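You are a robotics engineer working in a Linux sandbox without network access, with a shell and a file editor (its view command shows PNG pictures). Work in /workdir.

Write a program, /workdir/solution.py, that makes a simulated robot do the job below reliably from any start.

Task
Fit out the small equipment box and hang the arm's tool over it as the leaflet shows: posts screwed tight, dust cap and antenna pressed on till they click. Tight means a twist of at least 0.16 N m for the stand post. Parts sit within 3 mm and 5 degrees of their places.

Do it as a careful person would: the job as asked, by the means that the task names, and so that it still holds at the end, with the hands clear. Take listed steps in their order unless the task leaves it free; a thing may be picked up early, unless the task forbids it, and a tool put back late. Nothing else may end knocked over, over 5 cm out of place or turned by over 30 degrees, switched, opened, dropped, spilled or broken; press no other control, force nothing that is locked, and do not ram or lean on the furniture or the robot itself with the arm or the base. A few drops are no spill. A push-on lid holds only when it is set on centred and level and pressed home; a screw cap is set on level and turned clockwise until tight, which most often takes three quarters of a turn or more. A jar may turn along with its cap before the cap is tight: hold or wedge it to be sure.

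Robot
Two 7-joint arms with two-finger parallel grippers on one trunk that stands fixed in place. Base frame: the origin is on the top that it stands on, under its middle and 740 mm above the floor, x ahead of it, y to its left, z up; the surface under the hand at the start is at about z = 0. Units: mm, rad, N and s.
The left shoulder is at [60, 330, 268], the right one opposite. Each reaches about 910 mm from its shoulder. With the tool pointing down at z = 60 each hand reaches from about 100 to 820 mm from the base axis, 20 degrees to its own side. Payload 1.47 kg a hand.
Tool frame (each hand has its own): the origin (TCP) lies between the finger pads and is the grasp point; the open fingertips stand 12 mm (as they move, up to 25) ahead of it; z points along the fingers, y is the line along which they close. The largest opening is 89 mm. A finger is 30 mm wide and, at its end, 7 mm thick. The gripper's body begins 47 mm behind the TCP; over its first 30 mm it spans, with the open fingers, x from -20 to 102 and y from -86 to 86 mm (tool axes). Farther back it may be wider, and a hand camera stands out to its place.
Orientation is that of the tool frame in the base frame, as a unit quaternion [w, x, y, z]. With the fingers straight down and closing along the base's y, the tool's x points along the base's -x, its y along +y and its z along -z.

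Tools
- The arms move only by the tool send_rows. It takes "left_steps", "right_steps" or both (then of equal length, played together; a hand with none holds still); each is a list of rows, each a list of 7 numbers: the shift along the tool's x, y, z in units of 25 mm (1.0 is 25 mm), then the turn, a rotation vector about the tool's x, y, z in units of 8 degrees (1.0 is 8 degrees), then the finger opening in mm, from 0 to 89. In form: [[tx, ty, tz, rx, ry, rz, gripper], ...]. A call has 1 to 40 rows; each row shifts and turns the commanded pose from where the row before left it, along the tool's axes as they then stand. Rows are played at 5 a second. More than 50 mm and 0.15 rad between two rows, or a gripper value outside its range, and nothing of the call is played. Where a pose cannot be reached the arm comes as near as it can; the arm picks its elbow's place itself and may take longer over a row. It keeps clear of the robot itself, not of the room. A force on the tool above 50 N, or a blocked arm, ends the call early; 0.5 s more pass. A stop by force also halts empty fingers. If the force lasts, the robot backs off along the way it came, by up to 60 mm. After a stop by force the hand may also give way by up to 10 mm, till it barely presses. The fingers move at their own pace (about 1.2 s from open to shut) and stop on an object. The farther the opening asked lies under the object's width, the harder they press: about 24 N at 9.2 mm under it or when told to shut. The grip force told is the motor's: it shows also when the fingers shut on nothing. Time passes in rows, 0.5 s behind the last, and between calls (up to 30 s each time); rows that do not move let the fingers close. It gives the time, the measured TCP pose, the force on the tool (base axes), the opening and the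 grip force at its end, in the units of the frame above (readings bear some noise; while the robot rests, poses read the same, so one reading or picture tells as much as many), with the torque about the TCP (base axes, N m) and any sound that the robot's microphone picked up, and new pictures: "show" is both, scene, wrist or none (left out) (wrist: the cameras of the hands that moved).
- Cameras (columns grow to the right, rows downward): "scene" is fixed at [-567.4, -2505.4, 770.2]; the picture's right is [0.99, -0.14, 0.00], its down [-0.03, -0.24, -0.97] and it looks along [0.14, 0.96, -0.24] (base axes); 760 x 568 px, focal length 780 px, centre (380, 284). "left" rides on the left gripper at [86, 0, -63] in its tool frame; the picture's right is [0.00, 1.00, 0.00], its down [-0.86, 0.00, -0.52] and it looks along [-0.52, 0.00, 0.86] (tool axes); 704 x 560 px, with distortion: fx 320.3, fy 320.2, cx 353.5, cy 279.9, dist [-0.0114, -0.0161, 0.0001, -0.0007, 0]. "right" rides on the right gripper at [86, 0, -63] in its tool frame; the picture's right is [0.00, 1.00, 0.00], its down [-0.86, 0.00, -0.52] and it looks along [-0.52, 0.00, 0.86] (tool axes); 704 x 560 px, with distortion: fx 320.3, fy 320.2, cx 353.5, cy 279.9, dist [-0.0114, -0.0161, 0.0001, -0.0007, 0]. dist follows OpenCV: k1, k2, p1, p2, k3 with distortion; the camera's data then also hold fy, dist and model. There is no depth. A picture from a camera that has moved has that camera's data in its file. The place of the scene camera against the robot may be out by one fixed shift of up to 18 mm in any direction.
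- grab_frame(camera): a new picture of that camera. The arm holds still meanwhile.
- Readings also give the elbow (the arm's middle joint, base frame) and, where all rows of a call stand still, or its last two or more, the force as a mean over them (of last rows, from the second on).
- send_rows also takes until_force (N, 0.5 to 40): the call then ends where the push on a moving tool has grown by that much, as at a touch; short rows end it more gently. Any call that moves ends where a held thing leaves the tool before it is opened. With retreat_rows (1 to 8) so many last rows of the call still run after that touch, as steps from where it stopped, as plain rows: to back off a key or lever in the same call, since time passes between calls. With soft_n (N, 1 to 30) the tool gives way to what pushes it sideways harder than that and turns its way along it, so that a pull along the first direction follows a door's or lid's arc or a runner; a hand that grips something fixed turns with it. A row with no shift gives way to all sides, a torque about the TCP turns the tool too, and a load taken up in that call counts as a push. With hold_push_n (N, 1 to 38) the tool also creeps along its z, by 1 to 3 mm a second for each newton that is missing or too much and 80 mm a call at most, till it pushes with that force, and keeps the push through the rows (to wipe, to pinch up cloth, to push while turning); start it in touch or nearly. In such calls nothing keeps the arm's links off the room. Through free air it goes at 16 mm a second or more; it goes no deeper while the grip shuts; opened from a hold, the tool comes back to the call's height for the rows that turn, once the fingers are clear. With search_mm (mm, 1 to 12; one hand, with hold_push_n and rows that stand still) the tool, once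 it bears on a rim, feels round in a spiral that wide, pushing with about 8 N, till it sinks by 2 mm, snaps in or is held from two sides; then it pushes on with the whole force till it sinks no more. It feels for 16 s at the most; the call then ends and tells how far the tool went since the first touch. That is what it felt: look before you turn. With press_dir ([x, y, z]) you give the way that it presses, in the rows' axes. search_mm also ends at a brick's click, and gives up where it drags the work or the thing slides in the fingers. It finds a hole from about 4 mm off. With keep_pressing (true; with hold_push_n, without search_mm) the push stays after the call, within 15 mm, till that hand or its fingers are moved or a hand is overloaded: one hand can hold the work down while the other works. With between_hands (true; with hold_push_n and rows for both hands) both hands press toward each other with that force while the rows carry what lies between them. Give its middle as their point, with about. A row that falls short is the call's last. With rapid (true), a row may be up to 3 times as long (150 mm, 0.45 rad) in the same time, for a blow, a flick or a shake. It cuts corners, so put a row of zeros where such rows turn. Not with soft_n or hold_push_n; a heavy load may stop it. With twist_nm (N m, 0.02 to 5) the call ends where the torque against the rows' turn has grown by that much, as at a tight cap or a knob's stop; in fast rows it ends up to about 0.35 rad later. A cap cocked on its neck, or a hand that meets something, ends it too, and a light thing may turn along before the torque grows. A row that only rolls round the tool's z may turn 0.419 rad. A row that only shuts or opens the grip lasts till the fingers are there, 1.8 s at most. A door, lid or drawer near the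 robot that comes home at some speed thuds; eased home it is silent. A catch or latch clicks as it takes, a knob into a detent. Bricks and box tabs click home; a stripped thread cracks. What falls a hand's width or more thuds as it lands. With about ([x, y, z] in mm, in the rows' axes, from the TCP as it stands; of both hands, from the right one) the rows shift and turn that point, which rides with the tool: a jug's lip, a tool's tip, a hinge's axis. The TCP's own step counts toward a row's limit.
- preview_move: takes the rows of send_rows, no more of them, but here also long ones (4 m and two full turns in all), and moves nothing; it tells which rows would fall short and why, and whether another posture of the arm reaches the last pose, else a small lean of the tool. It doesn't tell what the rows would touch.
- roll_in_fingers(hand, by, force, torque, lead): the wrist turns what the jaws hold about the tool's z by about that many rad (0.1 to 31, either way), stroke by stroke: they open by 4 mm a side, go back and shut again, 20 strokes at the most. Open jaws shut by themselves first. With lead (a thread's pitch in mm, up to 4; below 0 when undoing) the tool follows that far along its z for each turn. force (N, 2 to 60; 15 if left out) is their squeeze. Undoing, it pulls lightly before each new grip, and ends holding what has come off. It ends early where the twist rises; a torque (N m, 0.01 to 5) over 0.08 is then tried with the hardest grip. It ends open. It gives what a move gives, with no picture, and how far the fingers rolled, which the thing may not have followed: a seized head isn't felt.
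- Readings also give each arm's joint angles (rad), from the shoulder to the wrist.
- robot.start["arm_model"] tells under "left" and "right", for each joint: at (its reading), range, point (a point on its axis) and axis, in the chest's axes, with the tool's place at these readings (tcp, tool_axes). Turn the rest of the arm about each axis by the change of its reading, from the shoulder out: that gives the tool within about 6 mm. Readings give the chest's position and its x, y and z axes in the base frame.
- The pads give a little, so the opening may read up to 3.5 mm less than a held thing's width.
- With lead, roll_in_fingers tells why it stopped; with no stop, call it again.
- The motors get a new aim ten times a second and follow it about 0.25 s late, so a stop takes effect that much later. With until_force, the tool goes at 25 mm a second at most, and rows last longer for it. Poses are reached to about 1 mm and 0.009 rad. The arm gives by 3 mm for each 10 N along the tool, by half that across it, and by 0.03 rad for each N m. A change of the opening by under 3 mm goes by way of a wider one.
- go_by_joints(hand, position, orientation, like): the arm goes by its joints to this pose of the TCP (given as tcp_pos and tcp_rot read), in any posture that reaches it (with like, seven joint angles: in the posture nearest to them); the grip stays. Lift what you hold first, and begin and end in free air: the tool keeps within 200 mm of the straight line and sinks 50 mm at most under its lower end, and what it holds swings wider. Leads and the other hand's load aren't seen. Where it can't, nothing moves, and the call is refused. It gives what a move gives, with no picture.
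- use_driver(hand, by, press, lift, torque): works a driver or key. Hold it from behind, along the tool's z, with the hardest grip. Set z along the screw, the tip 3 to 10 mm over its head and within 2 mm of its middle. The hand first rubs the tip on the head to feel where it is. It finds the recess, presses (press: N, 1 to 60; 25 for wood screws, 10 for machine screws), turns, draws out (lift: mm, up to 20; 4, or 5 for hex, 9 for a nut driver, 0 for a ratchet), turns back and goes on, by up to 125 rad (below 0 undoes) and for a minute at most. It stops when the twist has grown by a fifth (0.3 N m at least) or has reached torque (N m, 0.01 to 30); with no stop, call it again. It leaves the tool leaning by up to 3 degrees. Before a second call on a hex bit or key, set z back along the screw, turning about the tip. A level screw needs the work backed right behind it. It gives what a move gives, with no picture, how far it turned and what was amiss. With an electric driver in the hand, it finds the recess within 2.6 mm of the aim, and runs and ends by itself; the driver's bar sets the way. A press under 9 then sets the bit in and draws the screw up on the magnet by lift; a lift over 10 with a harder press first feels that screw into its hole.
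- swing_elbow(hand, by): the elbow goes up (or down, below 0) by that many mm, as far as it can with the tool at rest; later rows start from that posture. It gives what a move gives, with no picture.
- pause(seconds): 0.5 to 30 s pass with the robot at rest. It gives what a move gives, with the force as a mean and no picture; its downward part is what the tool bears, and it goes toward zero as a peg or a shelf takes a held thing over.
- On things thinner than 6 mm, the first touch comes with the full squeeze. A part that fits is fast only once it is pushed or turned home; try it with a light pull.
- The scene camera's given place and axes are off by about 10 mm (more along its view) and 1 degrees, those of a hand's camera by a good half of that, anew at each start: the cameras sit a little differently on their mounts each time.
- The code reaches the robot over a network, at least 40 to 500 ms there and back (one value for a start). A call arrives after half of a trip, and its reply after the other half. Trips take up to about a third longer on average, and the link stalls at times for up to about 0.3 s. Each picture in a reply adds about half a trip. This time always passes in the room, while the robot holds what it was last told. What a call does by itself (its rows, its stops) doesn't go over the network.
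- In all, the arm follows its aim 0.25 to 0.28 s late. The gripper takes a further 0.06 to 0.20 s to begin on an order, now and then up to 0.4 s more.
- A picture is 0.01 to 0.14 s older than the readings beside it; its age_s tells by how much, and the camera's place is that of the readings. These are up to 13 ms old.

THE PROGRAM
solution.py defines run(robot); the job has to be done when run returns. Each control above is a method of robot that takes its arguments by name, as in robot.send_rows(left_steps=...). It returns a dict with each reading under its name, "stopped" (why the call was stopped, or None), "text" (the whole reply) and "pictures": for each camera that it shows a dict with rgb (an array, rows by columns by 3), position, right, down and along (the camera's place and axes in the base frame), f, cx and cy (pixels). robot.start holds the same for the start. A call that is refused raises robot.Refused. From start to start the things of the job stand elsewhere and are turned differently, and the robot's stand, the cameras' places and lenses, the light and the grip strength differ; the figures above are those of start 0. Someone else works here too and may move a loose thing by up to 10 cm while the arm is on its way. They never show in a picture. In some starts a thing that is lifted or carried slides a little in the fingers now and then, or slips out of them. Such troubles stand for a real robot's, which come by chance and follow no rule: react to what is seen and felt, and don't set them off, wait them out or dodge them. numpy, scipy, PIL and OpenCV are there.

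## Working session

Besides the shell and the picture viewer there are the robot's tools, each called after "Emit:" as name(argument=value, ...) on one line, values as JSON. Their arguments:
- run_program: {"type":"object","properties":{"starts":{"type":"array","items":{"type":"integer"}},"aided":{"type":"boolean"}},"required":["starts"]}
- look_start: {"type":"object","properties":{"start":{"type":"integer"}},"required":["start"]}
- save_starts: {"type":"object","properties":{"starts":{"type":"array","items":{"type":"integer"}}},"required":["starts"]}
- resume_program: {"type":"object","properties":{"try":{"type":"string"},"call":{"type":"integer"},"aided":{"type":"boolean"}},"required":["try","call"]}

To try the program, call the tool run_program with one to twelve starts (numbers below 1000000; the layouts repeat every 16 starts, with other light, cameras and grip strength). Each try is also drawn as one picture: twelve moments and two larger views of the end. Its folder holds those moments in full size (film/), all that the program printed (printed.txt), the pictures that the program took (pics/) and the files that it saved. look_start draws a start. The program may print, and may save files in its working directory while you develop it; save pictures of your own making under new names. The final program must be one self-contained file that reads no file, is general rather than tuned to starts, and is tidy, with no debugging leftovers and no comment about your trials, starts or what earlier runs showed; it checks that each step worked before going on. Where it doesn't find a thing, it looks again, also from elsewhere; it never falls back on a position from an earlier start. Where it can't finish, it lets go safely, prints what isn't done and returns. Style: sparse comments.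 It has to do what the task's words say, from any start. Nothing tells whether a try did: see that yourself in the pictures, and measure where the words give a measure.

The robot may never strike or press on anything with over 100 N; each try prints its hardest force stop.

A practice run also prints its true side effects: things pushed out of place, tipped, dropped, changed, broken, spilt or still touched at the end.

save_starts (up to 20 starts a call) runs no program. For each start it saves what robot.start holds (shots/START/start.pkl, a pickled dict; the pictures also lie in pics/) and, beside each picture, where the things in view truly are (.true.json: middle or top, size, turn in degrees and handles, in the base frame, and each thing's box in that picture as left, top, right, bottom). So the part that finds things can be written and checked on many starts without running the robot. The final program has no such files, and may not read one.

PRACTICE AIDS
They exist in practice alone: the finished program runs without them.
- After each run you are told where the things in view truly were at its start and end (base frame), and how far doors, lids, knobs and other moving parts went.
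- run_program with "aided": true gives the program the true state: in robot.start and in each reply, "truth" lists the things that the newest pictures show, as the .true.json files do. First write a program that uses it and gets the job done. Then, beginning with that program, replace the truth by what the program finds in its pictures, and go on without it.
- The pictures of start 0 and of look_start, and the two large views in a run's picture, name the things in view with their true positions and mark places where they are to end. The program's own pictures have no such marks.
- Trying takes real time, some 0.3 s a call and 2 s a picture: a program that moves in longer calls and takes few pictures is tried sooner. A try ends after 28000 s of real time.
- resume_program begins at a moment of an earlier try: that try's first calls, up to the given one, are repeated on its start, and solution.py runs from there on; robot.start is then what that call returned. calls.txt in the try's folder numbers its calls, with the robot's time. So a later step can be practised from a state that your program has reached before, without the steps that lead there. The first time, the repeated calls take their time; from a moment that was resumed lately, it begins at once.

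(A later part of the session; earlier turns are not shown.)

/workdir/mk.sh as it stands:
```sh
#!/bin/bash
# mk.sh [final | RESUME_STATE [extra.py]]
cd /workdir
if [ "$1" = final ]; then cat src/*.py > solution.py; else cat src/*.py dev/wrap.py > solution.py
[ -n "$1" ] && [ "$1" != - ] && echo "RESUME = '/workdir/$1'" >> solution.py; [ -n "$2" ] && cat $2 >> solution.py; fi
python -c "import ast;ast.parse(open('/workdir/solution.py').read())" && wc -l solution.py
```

```bash
cd /workdir && cat src/45_find.py src/50_plan.py
```

```text
# ---------------------------------------------------------------- finding things

BENCH = ((-120, -720), (780, 720))
CELL = 4


class Votes:
    """What paints a set of views shows at each spot over a patch of the bench, level by level."""

    def __init__(self, views, patch=BENCH):
        self.views, self.counts = views, {}
        self.spots = np.stack(np.meshgrid(*(np.arange(a, b, CELL, dtype=float) for a, b in zip(*patch)),
                                          indexing="ij"), -1)

    def level(self, z):
        return np.dstack([self.spots, np.full(self.spots.shape[:2], z)])

    def likeness(self, paints, z, taken):
        """From below -1 where the table is seen through a spot, to 1 where it has these paints."""
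        points = self.level(z)
        if z not in self.counts:
            counts = np.zeros((BLUE + 1, *points.shape[:2]), np.uint8)
            for view in self.views:
                uv, shown = view.project(points)
                u, v = np.rint(uv[shown]).astype(int).T
                counts[(view.paints[v, u], *np.nonzero(shown))] += 1
            self.counts[z] = counts
        counts = self.counts[z].astype(np.float32)
        like, wood = counts[list(paints)].sum(0), counts[WOOD]
        other = counts[WOOD + 1:].sum(0) - like
        likeness = (like - 1.5 * wood) / (like + wood + 0.5 * other + 0.3)
        for shape, T in taken:
            near = np.linalg.norm(points - apply(T, shape.middle), axis=2) < shape.radius
            near[near] = shape.distance(apply(inverse(T), points[near])) < 2
            likeness[near] = np.minimum(likeness[near], 0)
        return likeness

    def guesses(self, kind, rest, taken, most):
        """Poses at which the thing, resting so, would explain the paints best."""
        shape, middle = kind.shape, apply(rest, kind.shape.middle)
        rest = shift(-middle[0], -middle[1]) @ rest
        cloud = shape.middle + np.random.default_rng(0).uniform(-1, 1, (20000, 3)) * shape.radius
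        heights = apply(rest, cloud[shape.distance(cloud) < 0])[:, 2]
        levels = sorted({4 + 8 * int(z // 8) for z in np.percentile(heights, (45, 70, 88))})
        stride = 2 if shape.radius > 150 else 1
        maps = [self.likeness(kind.paints, z, taken)[::stride, ::stride] for z in levels]
        n = math.ceil((shape.radius + 16) / CELL / stride)
        around = np.mgrid[-n:n + 1, -n:n + 1, 0:1][..., 0].transpose(1, 2, 0) * CELL * stride
        span = 360 if lean(rest) > 1 else kind.symmetry
        yaws = np.linspace(0, span, round(span * max(shape.radius, 28) / 800) or 1, endpoint=False)
        scores = np.zeros((len(yaws), *maps[0].shape), np.float32)
        for score, yaw in zip(scores, yaws):
            for z, likeness in zip(levels, maps):
                d = shape.distance(apply(inverse(turn(Z, yaw) @ rest), around + Z * z))
                inside, outside = np.clip(0.5 - d / CELL, 0, 1), (d > 4) & (d < 16)
                kernel = inside / max(inside.sum(), 1) - 0.4 * outside / outside.sum()
                score += cv2.filter2D(likeness, -1, kernel.astype(np.float32)) / len(levels)
        spots, found, best = self.spots[::stride, ::stride], [], scores.max()
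        while len(found) < most and scores.max() > max(0.2, 0.6 * best):
            k, i, j = np.unravel_index(scores.argmax(), scores.shape)
            found.append((float(scores[k, i, j]), shift(*spots[i, j]) @ turn(Z, yaws[k]) @ rest))
            alike = np.abs((yaws - yaws[k] + span / 2) % max(span, 1) - span / 2) < 25
            near = np.linalg.norm(spots - spots[i, j], axis=2) < 8 + 0.25 * shape.radius
            scores[alike[:, None, None] & near] = -1
        return found


def freedom(kind, T, size, tilting=False):
    """The moves a thing has where it rests, each shifting it by about so many mm."""
    angle = math.degrees(size / kind.shape.radius)
    moves = [np.r_[size * X, 0, 0, 0], np.r_[size * Y, 0, 0, 0]]
    if kind.symmetry or lean(T) > 20:
        moves.append(np.r_[0, 0, 0, angle * Z])
    if tilting:
        across = [axis for axis in T[:3, :3].T[:3 if kind.symmetry else 2]]
        moves = moves[:2] + [np.r_[size * Z, 0, 0, 0]] + [np.r_[0, 0, 0, angle * axis] for axis in across]
    return np.array(moves)


def nearest(views, point, count):
    """The views that show a point best."""
    shown = [v for v in views if v.project(point)[1] and not hidden(point[None], v.eye, v.robot_parts, 0)[0]]
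    return sorted(shown or views, key=lambda v: np.linalg.norm(v.eye - point))[:count]


def find(kind, votes, others):
    """The best supported pose of a thing among the others, with its score."""
    tried = []
    for rest in kind.rests:
        tilting = rest is not kind.rests[0] and lean(rest) > 1
        for vote, T in votes.guesses(kind, rest, others, 10):
            views = nearest(votes.views, apply(T, kind.shape.middle), 7)
            T = seek(kind.shape, T, views, others, freedom(kind, T, 6 + kind.shape.radius / 15, tilting), (1,))
            score, shown = match(kind.shape, T, views, others)
            tried.append((score * shown / (shown + 0.3) * vote ** 0.5, T, tilting))
    best = 0.0, None
    for _, T, tilting in sorted(tried, key=lambda t: -t[0])[:3]:
        views = nearest(votes.views, apply(T, kind.shape.middle), 10)
        T = seek(kind.shape, T, views, others, freedom(kind, T, 8 if tilting else 4, tilting))
        T = polish(kind.shape, T, views, others, freedom(kind, T, 4, tilting))
        score, shown = match(kind.shape, T, views, others)
        if score * shown / (shown + 0.1) > best[0]:
            best = score * shown / (shown + 0.1), T
    return best


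# ---------------------------------------------------------------- ways to hold things

class Grasp:
    """The TCP's pose in a thing's frame, the thing's width there, and how much the grasp is to be avoided.

    A thing may shift as a grasp that is not exact closes on it; that will do to get it out of a tight spot.
    """

    def __init__(self, pose, width, cost, exact=True):
        self.pose, self.width, self.cost, self.exact = pose, round(width), cost, exact
        self.opening = self.width + 10


# where a thing is gripped: the spot, the heading of the pads, the width, how far up the pads it lies, a cost
HOLDS = {"post": [((0, 0, 88), 0, 26.4, 14, 0)],
         "antenna": [((0, 0, 70), 0, 10.3, 16, 0)],
         "cap": [((0, 0, 11), 0, 25, 8, 0)],
         "round nest": [((0, 0, 20), 0, 50, 13, 0)],
         "oblong nest": [((0, 0, 20), 0, 44.6, 13, 0), ((0, 0, 20), 90, 76.6, 13, 2)],
         "bridge": [((0, 0, 7), 0, 55.7, 4.5, 0), ((40, 0, 7), 0, 55.7, 4.5, 3), ((-40, 0, 7), 0, 55.7, 4.5, 3),
                    ((66, 0, 7), 90, 74, 4.5, 4), ((-66, 0, 7), 90, 74, 4.5, 4)],
         "tool": [((0, 0, 116), yaw, 43.2, 12, 0) for yaw in range(0, 180, 30)],
         "pin": [((0, 0, 11), 0, 16, 6, 0)]}


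def skewed_pin_grasps():
    skin = PIN.skin(1.5)
    for tilt, skew, side in itertools.product((-105, -90, -75, 75, 90, 105),
                                              (-80, -70, -40, -20, 20, 40, 70, 80, 90), (0, -5, 5)):
        pose = shift(z=11 * (abs(skew) < 45)) @ turn(Y, tilt) @ DOWN @ turn(Z, skew) @ shift(side)
        x, y, _ = apply(inverse(pose), skin).T
        low, high = y[np.abs(x) < 15].min(), y[np.abs(x) < 15].max()
        for depth in (6, 4):
            cost = 8 + abs(abs(tilt) - 90) / 10 + abs(side) / 3 + 12 / depth + (45 - abs(abs(skew) - 45)) / 8
            yield Grasp(pose @ shift(0, (low + high) / 2, depth - fingertip(high - low)), high - low, cost, False)


@lru_cache(None)
def grasps(name):
    """All grasps of a kind of thing, the best first."""
    shape, found = KINDS[name].shape, list(skewed_pin_grasps()) if name == "pin" else []
    for spot, yaw, width, best, cost in HOLDS[name]:
        tips = np.array([(x, 0, fingertip(width)) for x in (-15, 15)])
        depths = {best} | {depth for depth in (10, 6, 4) if depth < best - 1}
        for tilt, depth, side in itertools.product(range(-120, 121, 15), depths, (0, -8, 8, -11, 11)):
            pose = frame(spot) @ turn(Z, yaw) @ turn(Y, tilt) @ DOWN @ shift(side, 0, depth - fingertip(width))
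            slant = min(abs(tilt), abs(abs(tilt) - 90) + 30) / 10 + 8 * (name == "post" and tilt != 0)
            grasp = Grasp(pose, width, cost + slant + (side / 8) ** 4 + 12 / depth - 12 / best)
            on_flange = name == "tool" and apply(pose, tips)[:, 2].min() < 103.5
            if not on_flange and shape.distance(apply(pose, hand_skin(grasp.opening, 8))).min() > 3:
                found.append(grasp)
    return sorted(found, key=lambda grasp: grasp.cost)


class Thing:
    """A thing and its pose, which follows the thing that it is fitted to."""

    def __init__(self, name, kind, pose):
        self.name, self.kind = name, kind
        self.put(pose)

    def put(self, pose, base=None):
        self.base, self.local = base, inverse(base.pose) @ pose if base else pose

    @property
    def pose(self):
        return self.base.pose @ self.local if self.base else self.local

    @property
    def middle(self):
        return apply(self.pose, self.kind.shape.middle)


class Stance:
    """How a hand stands to take a thing up or set it down, with the postures behind and above it."""

    BACK = 80

    def __init__(self, hand, grasp, spin, pose, postures, cost):
        self.hand, self.grasp, self.spin, self.pose, self.cost = hand, grasp, spin, pose, cost
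        self.at, self.behind, self.above = postures


Plan = namedtuple("Plan", "take leave goal cost")


# ---------------------------------------------------------------- keeping clear

class Bench:
    """What stands where, and how the arms get about between it."""

    MARGIN = 30
    WALLS = [(Shape(block(300, 400, -100, 1500)), shift(-430, 800)),
             (Shape(block(300, 400, -100, 1500)), shift(-430, -800))]

    def __init__(self, hands):
        self.hands, self.things = hands, []
        self.fixed = POLE + [hand.foot for hand in hands]

    def solids(self, *but):
        return [(thing.kind.shape, thing.pose) for thing in self.things if thing not in but]

    def robot_room(self, hand, q, points, parked):
        """How far an arm keeps from the things, and it and the hand's points from where the robot won't go."""
        other = self.hands[1 - self.hands.index(hand)]
        balls, n = hand.balls(q), hand.UPPER
        upper, lower = balls[:, :n], balls[:, n:]
        arm = np.minimum(clearance(lower, self.solids(hand.load), 90), lower[..., 2]) - hand.GIRTHS[n:]
        points = np.concatenate([points, lower], 1)
        girths = np.r_[np.zeros(points.shape[1] - len(arm[0])), hand.GIRTHS[n:]]
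        own = (np.linalg.norm(points[:, :, None] - upper[:, None], axis=3) - hand.GIRTHS[:n]).min(2)
        own = np.minimum(own, clearance(points, [hand.foot], 110)) - 12
        own[:, -len(arm[0]):-4] = np.inf
        apart = clearance(points, other.body(other.parked if parked else other.joints, 89), 140) - 48
        robot = np.minimum(np.minimum(own, apart), clearance(points, POLE + self.WALLS, 90)) - girths
        return np.minimum(arm.min(1), robot.min(1))

    def stance(self, hand, thing, grasp, pose, rise, limit):
        """The best stance cheaper than the limit for holding a thing that stands at this pose."""
        solids = self.solids(thing) + self.fixed
        spins = spins_by(thing.kind.symmetry or (15 if lean(pose) < 45 else 7.5))
        targets = pose @ spins @ grasp.pose
        shut, wide = hand_skin(grasp.width, 8), hand_skin(grasp.opening, 6)
        use = (np.abs(targets[:, 2, 1]) < 0.2) & (targets[:, 2, 2] < 0.1)
        use[use] = (apply(targets[use], shut)[..., 2] > np.where(shut[:, 2] < -35, 20, 1.2)).all(1)
        if use.any():
            use[use] = clearance(apply(targets[use], shut), solids, 3).min(1) > 1.5
        if not use.any():
            return None
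        spins, targets = spins[use], targets[use]
        postures, strains = hand.postures(targets)
        strains += np.array([[15 * abs(target[2, 1]) + hand.doubt(target)] for target in targets])
        best, crowding = None, {}
        for i, k in zip(*np.unravel_index(np.argsort(strains, None), strains.shape)):
            if strains[i, k] >= limit:
                break
            backs = targets[i] @ [shift(z=-d) for d in (0, 12, 25, 50, Stance.BACK)]
            rises = [shift(z=d) for d in np.linspace(0, rise, 4)] @ targets[i]
            if i not in crowding:
                points = np.vstack([*apply(backs, wide), *apply(rises, shut)])
                touches = clearance(points, solids, 2).min() < 1.5
                crowding[i] = np.inf if touches else crowded(clearance(points + 10 * Z, solids, 12).min(), 1, 12)
            if strains[i, k] + crowding[i] >= limit:
                continue
            ends = np.array([targets[i], backs[-1], rises[-1]])
            q, strain = hand.solve(ends, postures[i, k])
            if np.abs(q - q[0]).max() < 1:
                room = self.robot_room(hand, q, apply(ends, hand_skin(grasp.opening, 20)), True).min()
                cost = strains[i, k] + strain.max() - strain[0] + crowding[i] + crowded(room, 6, 30)
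                if cost < limit:
                    best, limit = Stance(hand, grasp, spins[i], targets[i], q, cost), cost
        return best

    def plan(self, thing, source, goal, rise, limit, exact=True):
        """The cheapest way to take a thing up at the source and set it down at the goal."""
        best = None
        for grasp, hand in itertools.product(grasps(thing.kind.name), self.hands):
            spare = limit - grasp.cost
            if spare < 1 + limit / 5:
                break
            take = (grasp.exact or not exact) and self.stance(hand, thing, grasp, source, LIFT, spare)
            leave = take and self.stance(hand, thing, grasp, goal, rise, spare - take.cost)
            if leave:
                limit = grasp.cost + take.cost + leave.cost
                best = Plan(take, leave, goal, limit)
        return best

    def free_spots(self, thing):
        """Roomy places on the table, near the thing and within easy reach."""
        spots = np.mgrid[200:601:20, -560:561:20, 0:1].reshape(3, -1).T.astype(float)
        room = clearance(spots + 20 * Z, self.solids(thing) + self.fixed, 85 + thing.kind.shape.radius)
        reach = np.min([np.linalg.norm(spots - hand.foot[1][:3, 3], axis=1) for hand in self.hands], 0)
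        merit = room - 0.1 * np.linalg.norm(spots - thing.middle, axis=1) - 0.3 * np.abs(reach - 350)
        merit[room < 45 + thing.kind.shape.radius] = -np.inf
        for _ in range(3):
            if merit.max() > -np.inf:
                spot = spots[merit.argmax()]
                merit[np.linalg.norm(spots - spot, axis=1) < 200] = -np.inf
                yield spot

    def relay(self, thing, goal, rise, limit, later):
        """A way to set the thing down elsewhere, from where it goes to its goal on the bench as it is later."""
        best = None
        for spot in self.free_spots(thing):
            for rest in thing.kind.lays:
                for yaw in range(0, 360 if lean(rest) > 1 else thing.kind.symmetry or 1, 90):
                    pose = frame(spot) @ turn(Z, yaw) @ rest
                    second = later.plan(thing, pose, goal, rise, min(limit - 1, 14))
                    first = second and self.plan(thing, thing.pose, pose, LIFT, limit - second.cost, False)
                    if first:
                        best, limit = first, first.cost + second.cost
            if best:
                break
        return best

    def next_move(self, thing, goal, rise):
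        """The next carry that brings a thing to its goal: straight there, or by way of the table."""
        direct = self.plan(thing, thing.pose, goal, rise, 30)
        if direct and direct.cost < 12:
            return direct
        return self.relay(thing, goal, rise, direct.cost if direct else 50, self) or direct

    def room(self, hand, way, parked=False):
        """The least room along straight moves of the joints through these postures."""
        q = np.vstack([np.linspace(a, b, 2 + int(np.abs(b - a).max() / 0.07)) for a, b in zip(way, way[1:])])
        points = apply(hand.forward(q)[0], hand.skin)
        things = clearance(points, self.solids(hand.load), self.MARGIN).min()
        return min(things, points[..., 2].min(), self.robot_room(hand, q, points, parked).min() + self.MARGIN - 8)

    def shaft(self, hand, q):
        """Postures one above the other from this one up, as far as the way is clear."""
        way, need = [q], min(self.room(hand, [q, q]) - 3, 5)
        pose = hand.forward(q[None])[0]
        while pose[0, 2, 3] < 460:
            pose = shift(z=40) @ pose
            (above,), (strain,) = hand.solve(pose, way[-1])
            if strain == np.inf or np.abs(above - way[-1]).max() > 0.6 or self.room(hand, [way[-1], above]) < need:
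                break
            way.append(above)
        return way

    def route(self, hand, goal):
        """Postures that lead the arm to the goal: up, across with room to spare, and down."""
        start = hand.joints
        if self.room(hand, [start, goal]) >= self.MARGIN:
            return [start, goal]
        shafts = self.shaft(hand, start), self.shaft(hand, goal)
        heights = [hand.forward(np.array(shaft))[0][:, 2, 3] for shaft in shafts]
        for level in np.arange(min(h[0] for h in heights) + 20, 520, 40):
            up, down = (s[:1 + min((h < level).sum(), len(s) - 1)] for s, h in zip(shafts, heights))
            way = [*up[:-1:3], up[-1]], [down[-1], *down[:-1:3][::-1]]
            if self.room(hand, [up[-1], down[-1]]) >= self.MARGIN:
                return way[0] + way[1]
        need = min(self.MARGIN, *(self.room(hand, [q, q]) - 3 for q in (up[-1], down[-1])))
        random, middle = np.random.default_rng(0), (up[-1] + down[-1]) / 2
        for spread in np.linspace(0, 1, 150):
            via = np.clip(middle + spread * random.uniform(-1, 1, 7), hand.low + 0.1, hand.high - 0.1)
            if self.room(hand, [via, via]) >= need and self.room(hand, [up[-1], via, down[-1]]) >= need:
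                return way[0] + [via] * bool(spread) + way[1]
        return None


LIFT = 60


@lru_cache(None)
def spins_by(step):
    return np.array([turn(Z, angle) for angle in np.arange(0, 360, step)])


def crowded(room, least, ample):
    """The cost of having so little room."""
    return np.inf if room < least else 8 * (max(ample - room, 0) / (ample - least)) ** 2
```

```bash
cd /workdir && cat src/60_hand.py src/70_job.py dev/wrap.py
```

```text
# ---------------------------------------------------------------- working a hand

class Trouble(Exception):
    """Something did not go as planned; the step may be tried again."""


class Blocked(Trouble):
    """An arm could not get where it was sent."""


class Link:
    """The robot's controls and its last reply."""

    def __init__(self, robot):
        self.robot, self.reading = robot, robot.start

    def call(self, control, **arguments):
        self.reading = getattr(self.robot, control)(**arguments)
        return self.reading["text"]


class Hand(Arm):
    """An arm with its gripper and camera, what it was last told, and what it holds."""

    def __init__(self, link, name):
        super().__init__(link.reading, name)
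        self.link, self.camera, self.failed = link, Camera(), []
        self.side = np.sign(self.points[0, 1])
        self.aim, self.opening = self.pose, 89
        self.load = self.grasp = None
        self.parked = self.posture(shift(390, 520 * self.side, 400) @ turn(Z, 120 * self.side) @ DOWN)

    def read(self, key):
        return self.link.reading[f"{self.name}_{key}"]

    @property
    def pose(self):
        w, x, y, z = self.read("tcp_rot")
        return frame(self.read("tcp_pos"), Rotation.from_quat([x, y, z, w]).as_matrix())

    @property
    def joints(self):
        return np.array(self.read("joint angles"))

    @property
    def width(self):
        return min(max(round(self.read("grip_width")), 0), 89)

    @property
    def skin(self):
        """Points on the hand and on what it holds."""
        points = hand_skin(self.width, 15)
        if self.load:
            points = np.vstack([points, apply(inverse(self.grasp.pose), self.load.kind.shape.skin(15))])
        return points

    def posture(self, pose):
        (postures,), (strains,) = self.postures(pose[None])
        return postures[strains.argmin()] if strains.min() < np.inf else None

    def doubt(self, pose):
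        """A cost for poses near those that this hand has failed at."""
        gaps = (gap(pose, other) for other in self.failed)
        return sum(3 + 20 * (angle < 20) for distance, angle in gaps if distance < 40)

    def look(self):
        picture = self.link.robot.grab_frame(camera=self.name)["pictures"][self.name]
        view = View(picture, self.camera, POLE)
        view.robot_parts = POLE + [(gripper(self.width), view.hand_pose)]
        return view

    def send(self, rows, **options):
        return self.link.call("send_rows", **{f"{self.name}_steps": rows}, show="none", **options)

    def grip(self, opening):
        self.opening = min(opening, 89)
        return self.send([[0, 0, 0, 0, 0, 0, self.opening]])

    def line(self, *poses, step=25, **options):
        """Goes straight through these poses; tells whether it got to the last."""
        rows, last = [], self.aim
        for pose in poses:
            distance, angle = gap(last, pose)
            n = max(1, math.ceil(distance / step), math.ceil(angle / 6))
            twist = rotvec(last[:3, :3].T @ pose[:3, :3]) / n
            for k in range(n):
                axes = last[:3, :3] @ Rotation.from_rotvec(twist * k).as_matrix()
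                move = axes.T @ (pose[:3, 3] - last[:3, 3]) / n
                rows.append([*(move / 25).tolist(), *(np.degrees(twist) / 8).tolist(), self.opening])
            last = pose
        for k in range(0, len(rows), 40):
            text = self.send(rows[k:k + 40], **options)
            if self.link.reading["stopped"] or "out of reach" in text:
                self.aim = self.pose
                return False
        self.aim = last
        return True

    def press(self, force, rows=3, **options):
        """Pushes straight down with so many newtons."""
        down = (-self.pose[2, :3]).tolist()
        text = self.send([[0, 0, 0, 0, 0, 0, self.opening]] * rows, hold_push_n=force, press_dir=down, **options)
        self.aim = self.pose
        return text

    def swing(self, q):
        """Goes by its joints to this posture, in parts where the tool would stray from the straight line."""
        path = self.forward(np.linspace(self.joints, q, 9))[0]
        places = path[:, :3, 3]
        stray = np.linalg.norm(places - np.linspace(places[0], places[-1], 9), axis=1).max()
        if stray > 140 or places[:, 2].min() < places[[0, -1], 2].min() - 30:
            return self.swing((self.joints + q) / 2) and self.swing(q)
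        x, y, z, w = Rotation.from_matrix(path[-1, :3, :3]).as_quat().tolist()
        try:
            self.link.call("go_by_joints", hand=self.name, position=places[-1].tolist(),
                           orientation=[w, x, y, z], like=q.tolist())
        except self.link.robot.Refused:
            return False
        arrived = not self.link.reading["stopped"] and gap(self.pose, path[-1])[0] < 10
        self.aim = path[-1] if arrived else self.pose
        return arrived


# ---------------------------------------------------------------- the job

# a thing's kind, what it goes on, where it sits there, and how far above that it first meets it
Seat = namedtuple("Seat", "kind base pose entry")
SEATS = [*(Seat("post", "box", shift(*stud, LID), 13) for stud in POST_STUDS),
         Seat("round nest", "box", shift(-98, -50, LID), 10),
         Seat("oblong nest", "box", shift(88, -50, LID), 10),
         Seat("antenna", "box", shift(*JACK, 76), 10),
         Seat("cap", "box", shift(*CONNECTOR, 89), 11),
         Seat("bridge", "box", shift(0, 36, 175), 18),
         Seat("tool", "bridge", shift(z=12 - 94.4), 95),
         *(Seat("pin", "tool", shift(x, 0, 101.7), 21) for x in (-45, 45))]

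# the left camera's places for a survey of the bench, with the hand's heading and lean
SURVEY = (((520, 400, 470), 90, 20), ((540, 330, 480), 170, 5), ((420, 110, 480), 180, 20),
          ((330, 130, 450), 140, -5), ((230, 110, 470), 230, 20), ((260, 480, 470), 200, 15),
          ((330, 300, 470), 290, 0))


def up(pose, height):
    return shift(z=height) @ pose


class Job:

    def __init__(self, robot):
        link = Link(robot)
        self.link, self.hands = link, [Hand(link, name) for name in HANDS]
        self.bench, self.done = Bench(self.hands), {}

    def the(self, name):
        return next(thing for thing in self.bench.things if thing.kind.name == name)

    def goal(self, seat):
        return self.the(seat.base).pose @ seat.pose

    # ------------------------------------------------------------ getting about

    def travel(self, hand, q):
        """Takes a hand to a posture, with the other one out of the way."""
        for other in self.hands:
            if other is not hand and np.abs(other.joints - other.parked).max() > 0.3:
                self.follow(other, other.parked)
        self.follow(hand, q)

    def follow(self, hand, q):
        way = self.bench.route(hand, q)
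        if not way or not all(hand.swing(posture) for posture in way[1:]):
            self.check_load(hand)
            raise Blocked(f"the {hand.name} arm found no way")
        self.check_load(hand)

    def check_load(self, hand):
        if hand.load and hand.width < 0.5 * min(hand.grasp.width, 16):
            raise Trouble(f"the {hand.load.name} slipped out of the fingers")

    # ------------------------------------------------------------ looking

    def survey(self):
        return self.look_from(
            (hand, hand.posture(shift(x, y * hand.side, z) @ turn(Z, yaw * hand.side) @ turn(Y, tilt)
                                @ DOWN @ frame(-MOUNT[:3, 3])))
            for hand in self.hands for (x, y, z), yaw, tilt in SURVEY)

    def take_stock(self):
        for hand in self.hands:
            hand.line(up(hand.aim, max(410 - hand.aim[2, 3], 0)), step=40)
        views = self.survey()
        calibrate(views)
        for hand in self.hands:
            balance(hand.camera, [view for view in views if view.camera is hand.camera])
        votes = Votes(views)
        for name in ("box", "leaflet", "peg block", "cradle", "post", "post", "antenna", "bridge", "tool",
                     "round nest", "oblong nest", "cap", "pin", "pin"):
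            kind, others = KINDS[name], self.bench.solids() + self.bench.fixed
            if name in ("post", "antenna"):
                score, pose = self.on_pegs(kind, views)
            else:
                score, pose = find(kind, votes, others)
            self.bench.things.append(Thing(name, kind, pose))

    def on_pegs(self, kind, views):
        """The best supported place of a thing on the peg block's free pegs."""
        block, best = self.the("peg block"), (0.0, None)
        others = self.bench.solids(block) + self.bench.fixed
        for peg in PEGS:
            pose = block.pose @ shift(*peg, 26)
            if clearance(apply(pose, [(0, 0, 30)]), others, 10)[0] > 5:
                near = nearest(views, pose[:3, 3], 10)
                pose = polish(kind.shape, pose, near, others, freedom(kind, pose, 1.5))
                best = max(best, (match(kind.shape, pose, near, others)[0], pose), key=lambda found: found[0])
        return best

    def blockers(self, thing):
        """The shapes that may hide a thing; those it rests on are left out."""
        return self.bench.solids(thing, thing.base) + self.bench.fixed

    def refit(self, thing, views, size=5):
        """Corrects a thing's pose from new pictures; tells how well they bear it out."""
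        kind, blockers, pose = thing.kind, self.blockers(thing), thing.pose
        pose = seek(kind.shape, pose, views, blockers, freedom(kind, pose, size))
        pose = polish(kind.shape, pose, views, blockers, freedom(kind, pose, 3))
        score, shown = match(kind.shape, pose, views, blockers)
        if score > 0.3:
            thing.put(pose, thing.base)
        return score

    def refit_load(self, hand, view):
        """Corrects how the thing sits in the fingers: it may have slid down, and swung about the pads."""
        thing, tool, grasp = hand.load, view.hand_pose, hand.grasp
        shape, pose = thing.kind.shape, tool @ inverse(grasp.pose)
        across, arm = tool[:3, 1], apply(pose, shape.middle) - apply(tool, (0, 0, 12))
        swing = np.r_[np.cross(across, arm) * math.radians(1), across]
        moves = np.array([[*2 * Z, 0, 0, 0], [*0.3 * across, 0, 0, 0], 2 * swing])
        fits = [polish(shape, seek(shape, pose, [view], [], 4 * m), [view], [], m) for m in (moves[:2], moves)]
        slid, swung = (match(shape, fit, [view], [])[0] for fit in fits)
        pose = fits[int(swung > slid + 0.08)]
        thing.put(pose)
        return max(slid, swung)

    def viewpoints(self, thing, spot, count):
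        """Hands and postures that see a spot from well spread sides."""
        poses = np.array([frame(spot) @ turn(Z, yaw) @ turn(Y, tilt) @ DOWN @ shift(50, 0, -290)
                          for tilt in (10, -10, 30) for yaw in range(0, 360, 45)])
        options, chosen = [], []
        for hand in self.hands:
            for pose, postures, strains in zip(poses, *hand.postures(poses)):
                q, eye = postures[strains.argmin()], apply(pose, MOUNT[:3, 3])
                if strains.min() < 4 and self.bench.room(hand, [q, q], True) >= Bench.MARGIN:
                    blocked = hidden(spot + np.array([[0, 0, 5]]), eye, self.blockers(thing), 0)[0]
                    options.append((strains.min() + 3 * blocked, hand, q, eye))

        def cost(option):
            strain, hand, _, eye = option
            return strain + sum(max(4 - np.linalg.norm(eye - e) / 40, 0) + 0.5 * (h is not hand)
                                for _, h, _, e in chosen)

        while options and len(chosen) < count:
            chosen.append(options.pop(int(np.argmin([cost(option) for option in options]))))
        return sorted(((hand, q) for _, hand, q, _ in chosen), key=lambda stop: (stop[0].name, stop[1][6]))

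    def look_from(self, stops):
        views = []
        for hand, q in stops:
            try:
                self.travel(hand, q)
            except Trouble:
                continue
            views.append(hand.look())
        return views

    def hunt(self, thing):
        """Finds a thing anew: around where it last was, and then all over the bench."""
        spot = thing.middle * (1, 1, 0)
        views = self.look_from(self.viewpoints(thing, spot, 4))
        if self.refit(thing, views) > 0.45:
            return
        for patch in ((spot[:2] - 200, spot[:2] + 200), BENCH):
            views += self.survey() if patch is BENCH else []
            score, pose = find(thing.kind, Votes(views, patch), self.bench.solids(thing) + self.bench.fixed)
            if score > 0.35:
                return thing.put(pose)
        raise Trouble(f"the {thing.name} is nowhere to be seen")

    # ------------------------------------------------------------ carrying

    def take(self, thing, stance):
        hand, grasp = stance.hand, stance.grasp
        hand.grip(grasp.opening)
        self.travel(hand, stance.behind)
        if self.refit(thing, [hand.look()]) < 0.3:
            raise Trouble(f"the {thing.name} is not where it was")
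        target = thing.pose @ stance.spin @ grasp.pose
        if not hand.line(target @ shift(z=-50), target, until_force=6):
            raise Trouble(f"the fingers did not get to the {thing.name}")
        hand.grip(0)
        if abs(hand.width - grasp.width) > (3 if grasp.exact else 0.75 * grasp.width):
            raise Trouble(f"the fingers did not close well on the {thing.name}")
        hand.load, hand.grasp = thing, grasp
        hand.line(up(target, 15), up(target, LIFT), step=15)
        self.check_load(hand)

    def release(self, hand, pose, base):
        thing = hand.load
        text = hand.grip(hand.width + 8)
        hand.load = None
        thing.put(pose, base)
        return text

    def back_off(self, hand):
        hand.line(hand.aim @ shift(z=-15), hand.aim @ shift(z=-Stance.BACK), step=15)

    def lay(self, thing, plan):
        """Sets the held thing down on the table."""
        hand = plan.leave.hand
        self.travel(hand, plan.leave.above)
        target = plan.goal @ plan.leave.spin @ hand.grasp.pose
        hand.line(up(target, 10), up(target, 0.5), step=10, until_force=3)
        self.release(hand, plan.goal, None)
        self.back_off(hand)
        self.refit(thing, [hand.look()], 10)

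    def aim_at(self, hand, seat, stance):
        """Looks at the seat and at the held thing; gives the pose in which the hand would seat it."""
        view = hand.look()
        self.refit_load(hand, view)
        for name in dict.fromkeys(("box", seat.base)):
            self.refit(self.the(name), [view])
        return self.goal(seat) @ stance.spin @ hand.grasp.pose

    def insert(self, thing, seat, stance):
        hand = stance.hand
        self.travel(hand, stance.above)
        target = self.aim_at(hand, seat, stance)
        hand.line(up(target, seat.entry + 8), step=10, until_force=5)
        target = self.aim_at(hand, seat, stance)
        hand.line(up(target, seat.entry + 4), up(target, -3), step=3, until_force=5)
        slack = 8 if seat.kind == "post" else 2.5
        if hand.pose[2, 3] - target[2, 3] > slack:
            hand.press(10, search_mm=4)
        if hand.pose[2, 3] - target[2, 3] > slack:
            raise Trouble(f"the {thing.name} did not go in")
        if seat.kind == "post":
            text = self.link.call("roll_in_fingers", hand=hand.name, by=25, force=30, torque=0.3, lead=1.5)
            hand.aim, hand.opening, hand.load = hand.pose, hand.width, None
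            thing.put(self.goal(seat), self.the(seat.base))
        else:
            self.release(hand, self.goal(seat) @ stance.spin, self.the(seat.base))
        self.back_off(hand)
        self.refit(thing, [hand.look()], 2)

    def fit(self, seat):
        thing = next(t for t in self.bench.things if t.kind.name == seat.kind and t not in self.done)
        for _ in range(4):
            goal = self.goal(seat)
            plan = self.bench.next_move(thing, goal, seat.entry + 45)
            try:
                self.take(thing, plan.take)
                if plan.goal is goal:
                    self.insert(thing, seat, plan.leave)
                    self.done[thing] = seat
                    return
                self.lay(thing, plan)
            except Blocked:
                stance = plan.leave if plan.take.hand.load else plan.take
                stance.hand.failed.append(stance.pose)
                if stance.hand.load:
                    self.recover(thing, plan)
            except Trouble:
                self.recover(thing, plan)
        raise Trouble(f"the {thing.name} is not fitted")

    def recover(self, thing, plan):
        hand = plan.take.hand
        if hand.load and hand.width > 0.5 * min(hand.grasp.width, 16):
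            raise RuntimeError("still held")
        hand.load = None
        hand.grip(plan.take.grasp.opening)
        hand.line(up(hand.aim, 60), until_force=6)
        self.hunt(thing)

    def work(self):
        self.take_stock()
        for seat in SEATS:
            self.fit(seat)
        for hand in self.hands:
            self.follow(hand, hand.parked)


def run(robot):
    Job(robot).work()


# ======== development wrapper
import pickle, time, traceback, os
np.set_printoptions(suppress=True, precision=1, linewidth=250)
_LOG = []
def log(*a, end='\n'):
    with open('log.txt', 'a') as f: f.write(' '.join(str(x) for x in a) + end)
def ps(T):
    if T is None: return 'None'
    return f"{T[:3,3]} y{heading(T[:3,0]):.1f} l{lean(T):.1f}"
def dif(A, B):
    return f"{B[:3,3]-A[:3,3]}/{np.degrees(rotvec(B[:3,:3]@A[:3,:3].T))}"
class Spy:
    def __init__(s, robot): s.r = robot; s.start = robot.start; s.Refused = robot.Refused; s.n = 0; s.truth = None; s.pics = 0
    def __getattr__(s, name):
        def f(**k):
            s.n += 1
            h = k.get('hand') or k.get('camera') or ('left' if 'left_steps' in k else 'right')
            try: r = getattr(s.r, name)(**k)
            except s.r.Refused as e:
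                log(f'    #{s.n} {name} {h} REFUSED {e}', np.array(k.get('position', [])), np.array(k.get('like', []))); raise
            if r.get('truth'): s.truth = r['truth']
            if name in ('grab_frame', 'preview_move'): return r
            extra = [l[:150] for l in r['text'].split('\n') if l and not l.startswith(('left_', 'right_', 'clock', 'chest', 'head', 'left joints', 'right joints'))]
            if r['stopped'] and not any(r['stopped'][:40] in l for l in extra): extra.append('STOP:' + r['stopped'][:150])
            extra = ['TOUCH' if 'as much as was asked' in l else l for l in extra]
            opts = {a: b for a, b in k.items() if a in ('until_force', 'hold_push_n', 'search_mm', 'by', 'soft_n', 'twist_nm')}
            if name == 'go_by_joints' and not extra and np.abs(np.subtract(r[h+'_joint angles'], k['like'])).max() < 0.3 and not VERBOSE: return r
            if name == 'send_rows' and not extra and not opts and not VERBOSE and k[h+'_steps'][-1][-1] > 0: return r
            log(f"    #{s.n} {name[:4]} {h[0]} t{r['clock']:.0f} {r[h+'_tcp_pos']} F{r[h+'_wrist_force']} w{r[h+'_grip_width']}", opts or '', *extra,
                *(['q', np.array(r[h+'_joint angles']), np.array(k['like'])] if name == 'go_by_joints' else []))
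            return r
        return f
VERBOSE = False
def patch(cls, name):
    def deco(g):
        old = getattr(cls, name)
        setattr(cls, name, lambda self, *a, **k: g(old, self, *a, **k))
    return deco
@patch(Hand, 'look')
def _(old, self):
    v = old(self); r = self.link.robot; r.pics += 1; v.name = f'{r.pics:03d}{self.name[0]}'
    cv2.imwrite(f'v{v.name}.png', v.rgb[:, :, ::-1])
    J = JOB[0]
    pickle.dump(dict(told=v.told, focal=v.focal, centre=v.centre, dist=v.dist, width=self.width, fix=self.camera.fix, wood=self.camera.wood, truth=r.truth, pose=self.pose, aim=self.aim,
                     load=self.load and J.bench.things.index(self.load), grasp=self.load and self.grasp.pose, things=[(t.kind.name, t.pose, t.base and J.bench.things.index(t.base)) for t in J.bench.things]), open(f'v{v.name}.pk', 'wb'))
    if J.bench.things: log(f'   look {v.name} #{r.n} {v.hand_pose[:3,3]-self.aim[:3,3]}', end=' ')
    return v
def true_error(thing):
    tr = [t for t in JOB[0].link.robot.truth or [] if t['name'].endswith(thing.kind.name)]
    if not tr: return ''
    t = min(tr, key=lambda t: np.linalg.norm(t['centre'] - thing.middle))
    return f"TRUE-est {t['centre'] - thing.middle} yaw {t['yaw']} tilt {t['tilt']}"
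@patch(Job, 'refit')
def _(old, self, thing, views, *a, **k):
    before = thing.pose; s = old(self, thing, views, *a, **k)
    log(f'   refit {thing.name} {s:.2f} by {dif(before, thing.pose)} {true_error(thing)}'); return s
@patch(Job, 'refit_load')
def _(old, self, hand, view):
    g = hand.grasp.pose; s = old(self, hand, view); now = inverse(view.hand_pose) @ hand.load.pose; m = hand.load.kind.shape.middle
    log(f'   inhand {s:.2f} (nominal {match(hand.load.kind.shape, view.hand_pose @ inverse(g), [view], [])[0]:.2f}) tool-frame {apply(now, m) - apply(inverse(g), m)}/{np.degrees(rotvec(now[:3,:3] @ g[:3,:3]))} {true_error(hand.load)}'); return s
@patch(Job, 'hunt')
def _(old, self, thing):
    t = time.process_time(); old(self, thing); log(f'  hunted {thing.name} {ps(thing.pose)} {true_error(thing)} {time.process_time()-t:.0f}s')
@patch(Bench, 'next_move')
def _(old, self, thing, *a):
    t = time.process_time(); p = old(self, thing, *a)
    log(f'  plan {thing.name} {ps(thing.pose)}', p and f'{p.take.hand.name} tilt {180-lean(p.take.grasp.pose):.0f} w{p.take.grasp.width} cost {p.take.grasp.cost:.1f}+{p.take.cost:.1f}+{p.leave.cost:.1f} -> {p.goal[:3,3]} q {p.take.at} {p.leave.at}', f'{time.process_time()-t:.0f}s'); return p
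@patch(Job, 'take_stock')
def _(old, self):
    if os.path.exists(RESUME):
        S = pickle.load(open(RESUME, 'rb'))
        for h, (fix, wood) in zip(self.hands, S['cams']): h.camera.fix, h.camera.wood = fix, wood; h.opening = h.width
        T = [Thing(n, KINDS[n], p) for n, p, b in S['things']]; self.bench.things = T
        for t, (n, p, b) in zip(T, S['things']):
            if b is not None: t.put(p, T[b])
        self.done = {T[i]: SEATS[j] for i, j in S['done']}
        return
    t = time.process_time(); old(self)
    log('stock', f'{time.process_time()-t:.0f}s', '; '.join(f'{t.name} {t.middle}' for t in self.bench.things))
@patch(Job, 'fit')
def _(old, self, seat):
    j = [s is seat for s in SEATS].index(True); T = self.bench.things
    if any(s is seat for s in self.done.values()): return
    pickle.dump(dict(cams=[(h.camera.fix, h.camera.wood) for h in self.hands], things=[(t.kind.name, t.pose, t.base and T.index(t.base)) for t in T],
                     done=[(T.index(t), [x is s for x in SEATS].index(True)) for t, s in self.done.items()]), open(f'state{j}.pk', 'wb'))
    log(f'STEP {j} {seat.kind} after call #{self.link.robot.n}'); return old(self, seat)
_init = Trouble.__init__
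def _tinit(self, *a): log('  TROUBLE', *a); _init(self, *a)
Trouble.__init__ = _tinit
@patch(Job, '__init__')
def _(old, self, robot):
    JOB[:] = [self]; old(self, robot)
JOB = []
RESUME = ''
_run = run
def run(robot):
    t = time.time()
    if 'arm_model' not in robot.start: robot.start['arm_model'] = pickle.load(open(os.path.dirname(RESUME) + '/start.pk', 'rb'))['arm_model']
    pickle.dump({k: v for k, v in robot.start.items() if k != 'pictures'}, open('start.pk', 'wb'))
    try: _run(Spy(robot))
    except BaseException: log(traceback.format_exc()); print(traceback.format_exc()[-300:])
    log(f'END real {time.time()-t:.0f}s cpu {time.process_time():.0f}s')
```

```bash
cd /workdir && ./mk.sh runs/013_start1/state2.pk && tail -2 solution.py && ls runs && cat dev/off.py
```

```text
1506 solution.py
    log(f'END real {time.time()-t:.0f}s cpu {time.process_time():.0f}s')
RESUME = '/workdir/runs/013_start1/state2.pk'
002_start0
003_start0
004_start0
005_start0
006_start0
007_start0
008_start0
009_start6
010_start16
010_start17
010_start18
010_start19
011_start20
011_start21
011_start22
011_start23
011_start24
011_start25
011_start26
011_start27
011_start28
011_start29
011_start30
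011_start31
012_start1
013_start1
014_start1
import pickle,glob,sys,time,os,json
TABLE_W=1
for _f in sorted(glob.glob('/workdir/src/[1-5]*.py')): exec(compile(open(_f).read(),_f,'exec'))
np.set_printoptions(suppress=True,precision=2,linewidth=200)
def at(x,y,yaw=0,z=0): return shift(x,y,z)@turn(Z,yaw)
def loadviews(run,cal=True):
    cams={'L':Camera(),'R':Camera()}; V={}; truth=[]
    for f in sorted(glob.glob(run+'/[LR]??.pkl')):
        d=pickle.load(open(f,'rb')); n=f.split('/')[-1][:-4]; d['rgb']=cv2.imread(f[:-4]+'.png')[:,:,::-1]
        h='left' if n[0]=='L' else 'right'
        v=View(d,cams[n[0]],[]); v.name=n; v.read=d['read']; v.hand=h
        v.robot_parts=[(gripper(round(min(89,d['read'][h+'_grip_width']))),v.told@inverse(MOUNT))]+POLE
        V[n]=v
        for t in d.get('truth') or []:
            if not any(t['name']==o['name'] and np.linalg.norm(np.subtract(t['centre'],o['centre']))<3 for o in truth): truth.append(t)
    if cal and os.path.exists(run+'/fix.npy'):
        cams['L'].fix,cams['R'].fix=np.load(run+'/fix.npy')
    return V,truth
SH={'box':BOX,'block':PEG_BLOCK,'cradle':CRADLE,'leaflet':LEAFLET,'post':POST,'round':ROUND_NEST,'oblong':OBLONG_NEST,'antenna':ANTENNA,'cap':CAP,'bridge':BRIDGE,'tool':TOOL,'pin':PIN}
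def truepose(t):
    n=t['name'].split(); n=n[-2] if n[-1]=='nest' else n[-1]; x,y,z=t['centre']; T=at(x,y,t['yaw'],max(0,t['foot_top_z'][0]))
    if n=='pin': T=at(x,y,t['yaw'],8)@turn(X,90)
    if n=='leaflet': T=T@shift(y=-96.5)@turn(X,-29)
    if n=='tool' and t['tilt']>10: T=at(x,y,t['yaw'],z)@turn(Y,t['tilt'])@shift(z=-65)
    return n,T
def over(items,v,size=400,blockers=(),pad=10):
    A=[Sight(sh,T,v,blockers,np.eye(6)[:1],2000).uv for sh,T in items]; a=np.vstack(A)
    if not len(a): return np.zeros((size,size,3),np.uint8)
    c=(a.min(0)+a.max(0))/2; half=(a.max(0)-a.min(0)).max()/2+pad; s=size/2/half
    M=np.array([[s,0,size/2-c[0]*s],[0,s,size/2-c[1]*s]]); im=cv2.warpAffine(v.rgb[:,:,::-1].copy(),M,(size,size),flags=cv2.INTER_CUBIC)
    for p in a*s+M[:,2]: cv2.circle(im,(int(p[0]*8),int(p[1]*8)),6,(0,255,0),-1,cv2.LINE_AA,3)
    cv2.putText(im,getattr(v,'name',''),(2,12),0,0.45,(255,0,255),1)
    return im
def tile(ims,out='/workdir/pics/m.png',rows=1):
    n=(len(ims)+rows-1)//rows; R=[]
    for r in range(rows):
        g=ims[r*n:(r+1)*n]
        if not g: continue
        h=max(i.shape[0] for i in g); R.append(np.hstack([np.pad(i,((0,h-i.shape[0]),(0,3),(0,0))) for i in g]))
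    w=max(i.shape[1] for i in R)
    cv2.imwrite(out,np.vstack([np.pad(i,((0,3),(0,w-i.shape[1]),(0,0))) for i in R]))
RUNS=sorted(glob.glob('/workdir/runs/01[01]_start*'))
KN={'block':'peg block','round':'round nest','oblong':'oblong nest'}
def loadv(f):
    f=glob.glob(f if f.endswith('.pk') else f+'*.pk')[0]
    d=pickle.load(open(f,'rb')); c=Camera(); c.fix,c.wood=d['fix'],d['wood']; T=d['told']
    v=View(dict(right=T[:3,0],down=T[:3,1],along=T[:3,2],position=T[:3,3],f=d['focal'][0],fy=d['focal'][1],cx=d['centre'][0]+.5,cy=d['centre'][1]+.5,dist=d['dist'],rgb=cv2.imread(f[:-3]+'.png')[:,:,::-1]),c,POLE)
    v.robot_parts=POLE+[(gripper(d['width']),v.hand_pose)]; v.d=d; v.name=f.split('/')[-1][1:-3]
    v.things=[(KINDS[n].shape,P) for n,P,b in d['things']]; v.names=[n for n,P,b in d['things']]
    if d['load'] is not None: v.held=(KINDS[d['things'][d['load']][0]].shape,v.hand_pose@inverse(d['grasp'])); v.things[d['load']]=v.held
    return v
def full(v,items=None,s=1.0):
    im=cv2.resize(v.rgb[:,:,::-1].copy(),None,fx=s,fy=s,interpolation=cv2.INTER_CUBIC)
    for it in (v.things if items is None else items):
        for p in (Sight(*it,v,[o for o in v.things if o[0] is not it[0]],np.eye(6)[:1],2000).uv+.5)*s-.5: cv2.circle(im,(int(p[0]*8),int(p[1]*8)),5,(0,255,0),-1,cv2.LINE_AA,3)
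    cv2.putText(im,v.name,(2,14),0,0.5,(255,0,255),1); return im
```

Emit:
resume_program(try="013_start1", call=94, aided=true)

```text
start 1: the program ran to its end; ended at 716 s after 184 calls; force stops 0; side effects: ts pin0 is still touched; picture: runs/015_start1/film.png
truly, at the start (base frame, mm): small round nest middle [148.0, -176.0, 27.0], turned 56.0 degrees; small oblong nest middle [363.0, -519.0, 27.0], turned 55.0 degrees; red lock pin middle [195.0, -249.0, 8.0], turned 88.0 degrees; red lock pin middle [494.0, -355.0, 8.0], turned 18.0 degrees; tool bridge middle [345.0, 152.0, 6.0], turned -2.0 degrees; gripper tool middle [73.0, 141.0, 65.0], turned -110.0 degrees; yellow dust cap middle [203.0, 232.0, 10.0], turned -68.0 degrees; stub antenna middle [290.0, -369.0, 77.0], turned -101.0 degrees; stand post middle [347.0, -339.0, 88.0], turned -101.0 degrees; stand post middle [332.0, -418.0, 88.0], turned -101.0 degrees; peg block middle [290.0, -369.0, 19.0], turned -101.0 degrees; small equipment box middle [360.0, -90.0, 50.0], turned -90.0 degrees; tool stand leaflet middle [609.0, -52.0, 133.0], turned -97.0 degrees; transit cradle middle [340.0, 270.0, 53.0], turned -90.0 degrees
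truly, at the end (base frame, mm): small round nest middle [310.0, 9.0, 97.0], turned -124.0 degrees; small oblong nest middle [310.0, -178.0, 97.0], turned -90.0 degrees; red lock pin middle [194.0, -248.0, 146.0], turned 88.0 degrees; tool bridge middle [396.0, -89.0, 182.0], turned 90.0 degrees; gripper tool middle [396.0, -89.0, 159.0], turned -91.0 degrees; yellow dust cap middle [302.0, -82.0, 98.0], turned 37.0 degrees; stub antenna middle [430.0, -223.0, 127.0], turned -75.0 degrees; stand post middle [396.0, -5.0, 132.0], turned 1.0 degrees; stand post middle [396.0, -175.0, 132.0], turned -47.0 degrees; peg block middle [290.0, -369.0, 19.0], turned -101.0 degrees; small equipment box middle [360.0, -90.0, 50.0], turned -90.0 degrees; transit cradle middle [340.0, 270.0, 53.0], turned -90.0 degrees
eat)
                                                                         ~~~^^^^^^^^^^^^
  File "solution.py", line 1378, in fit
    self.recover(thing, plan)
    ~~~~~~~~~~~~^^^^^^^^^^^^^
  File "solution.py", line 1386, in recover
    raise RuntimeError("still held")
RuntimeError: still held
```

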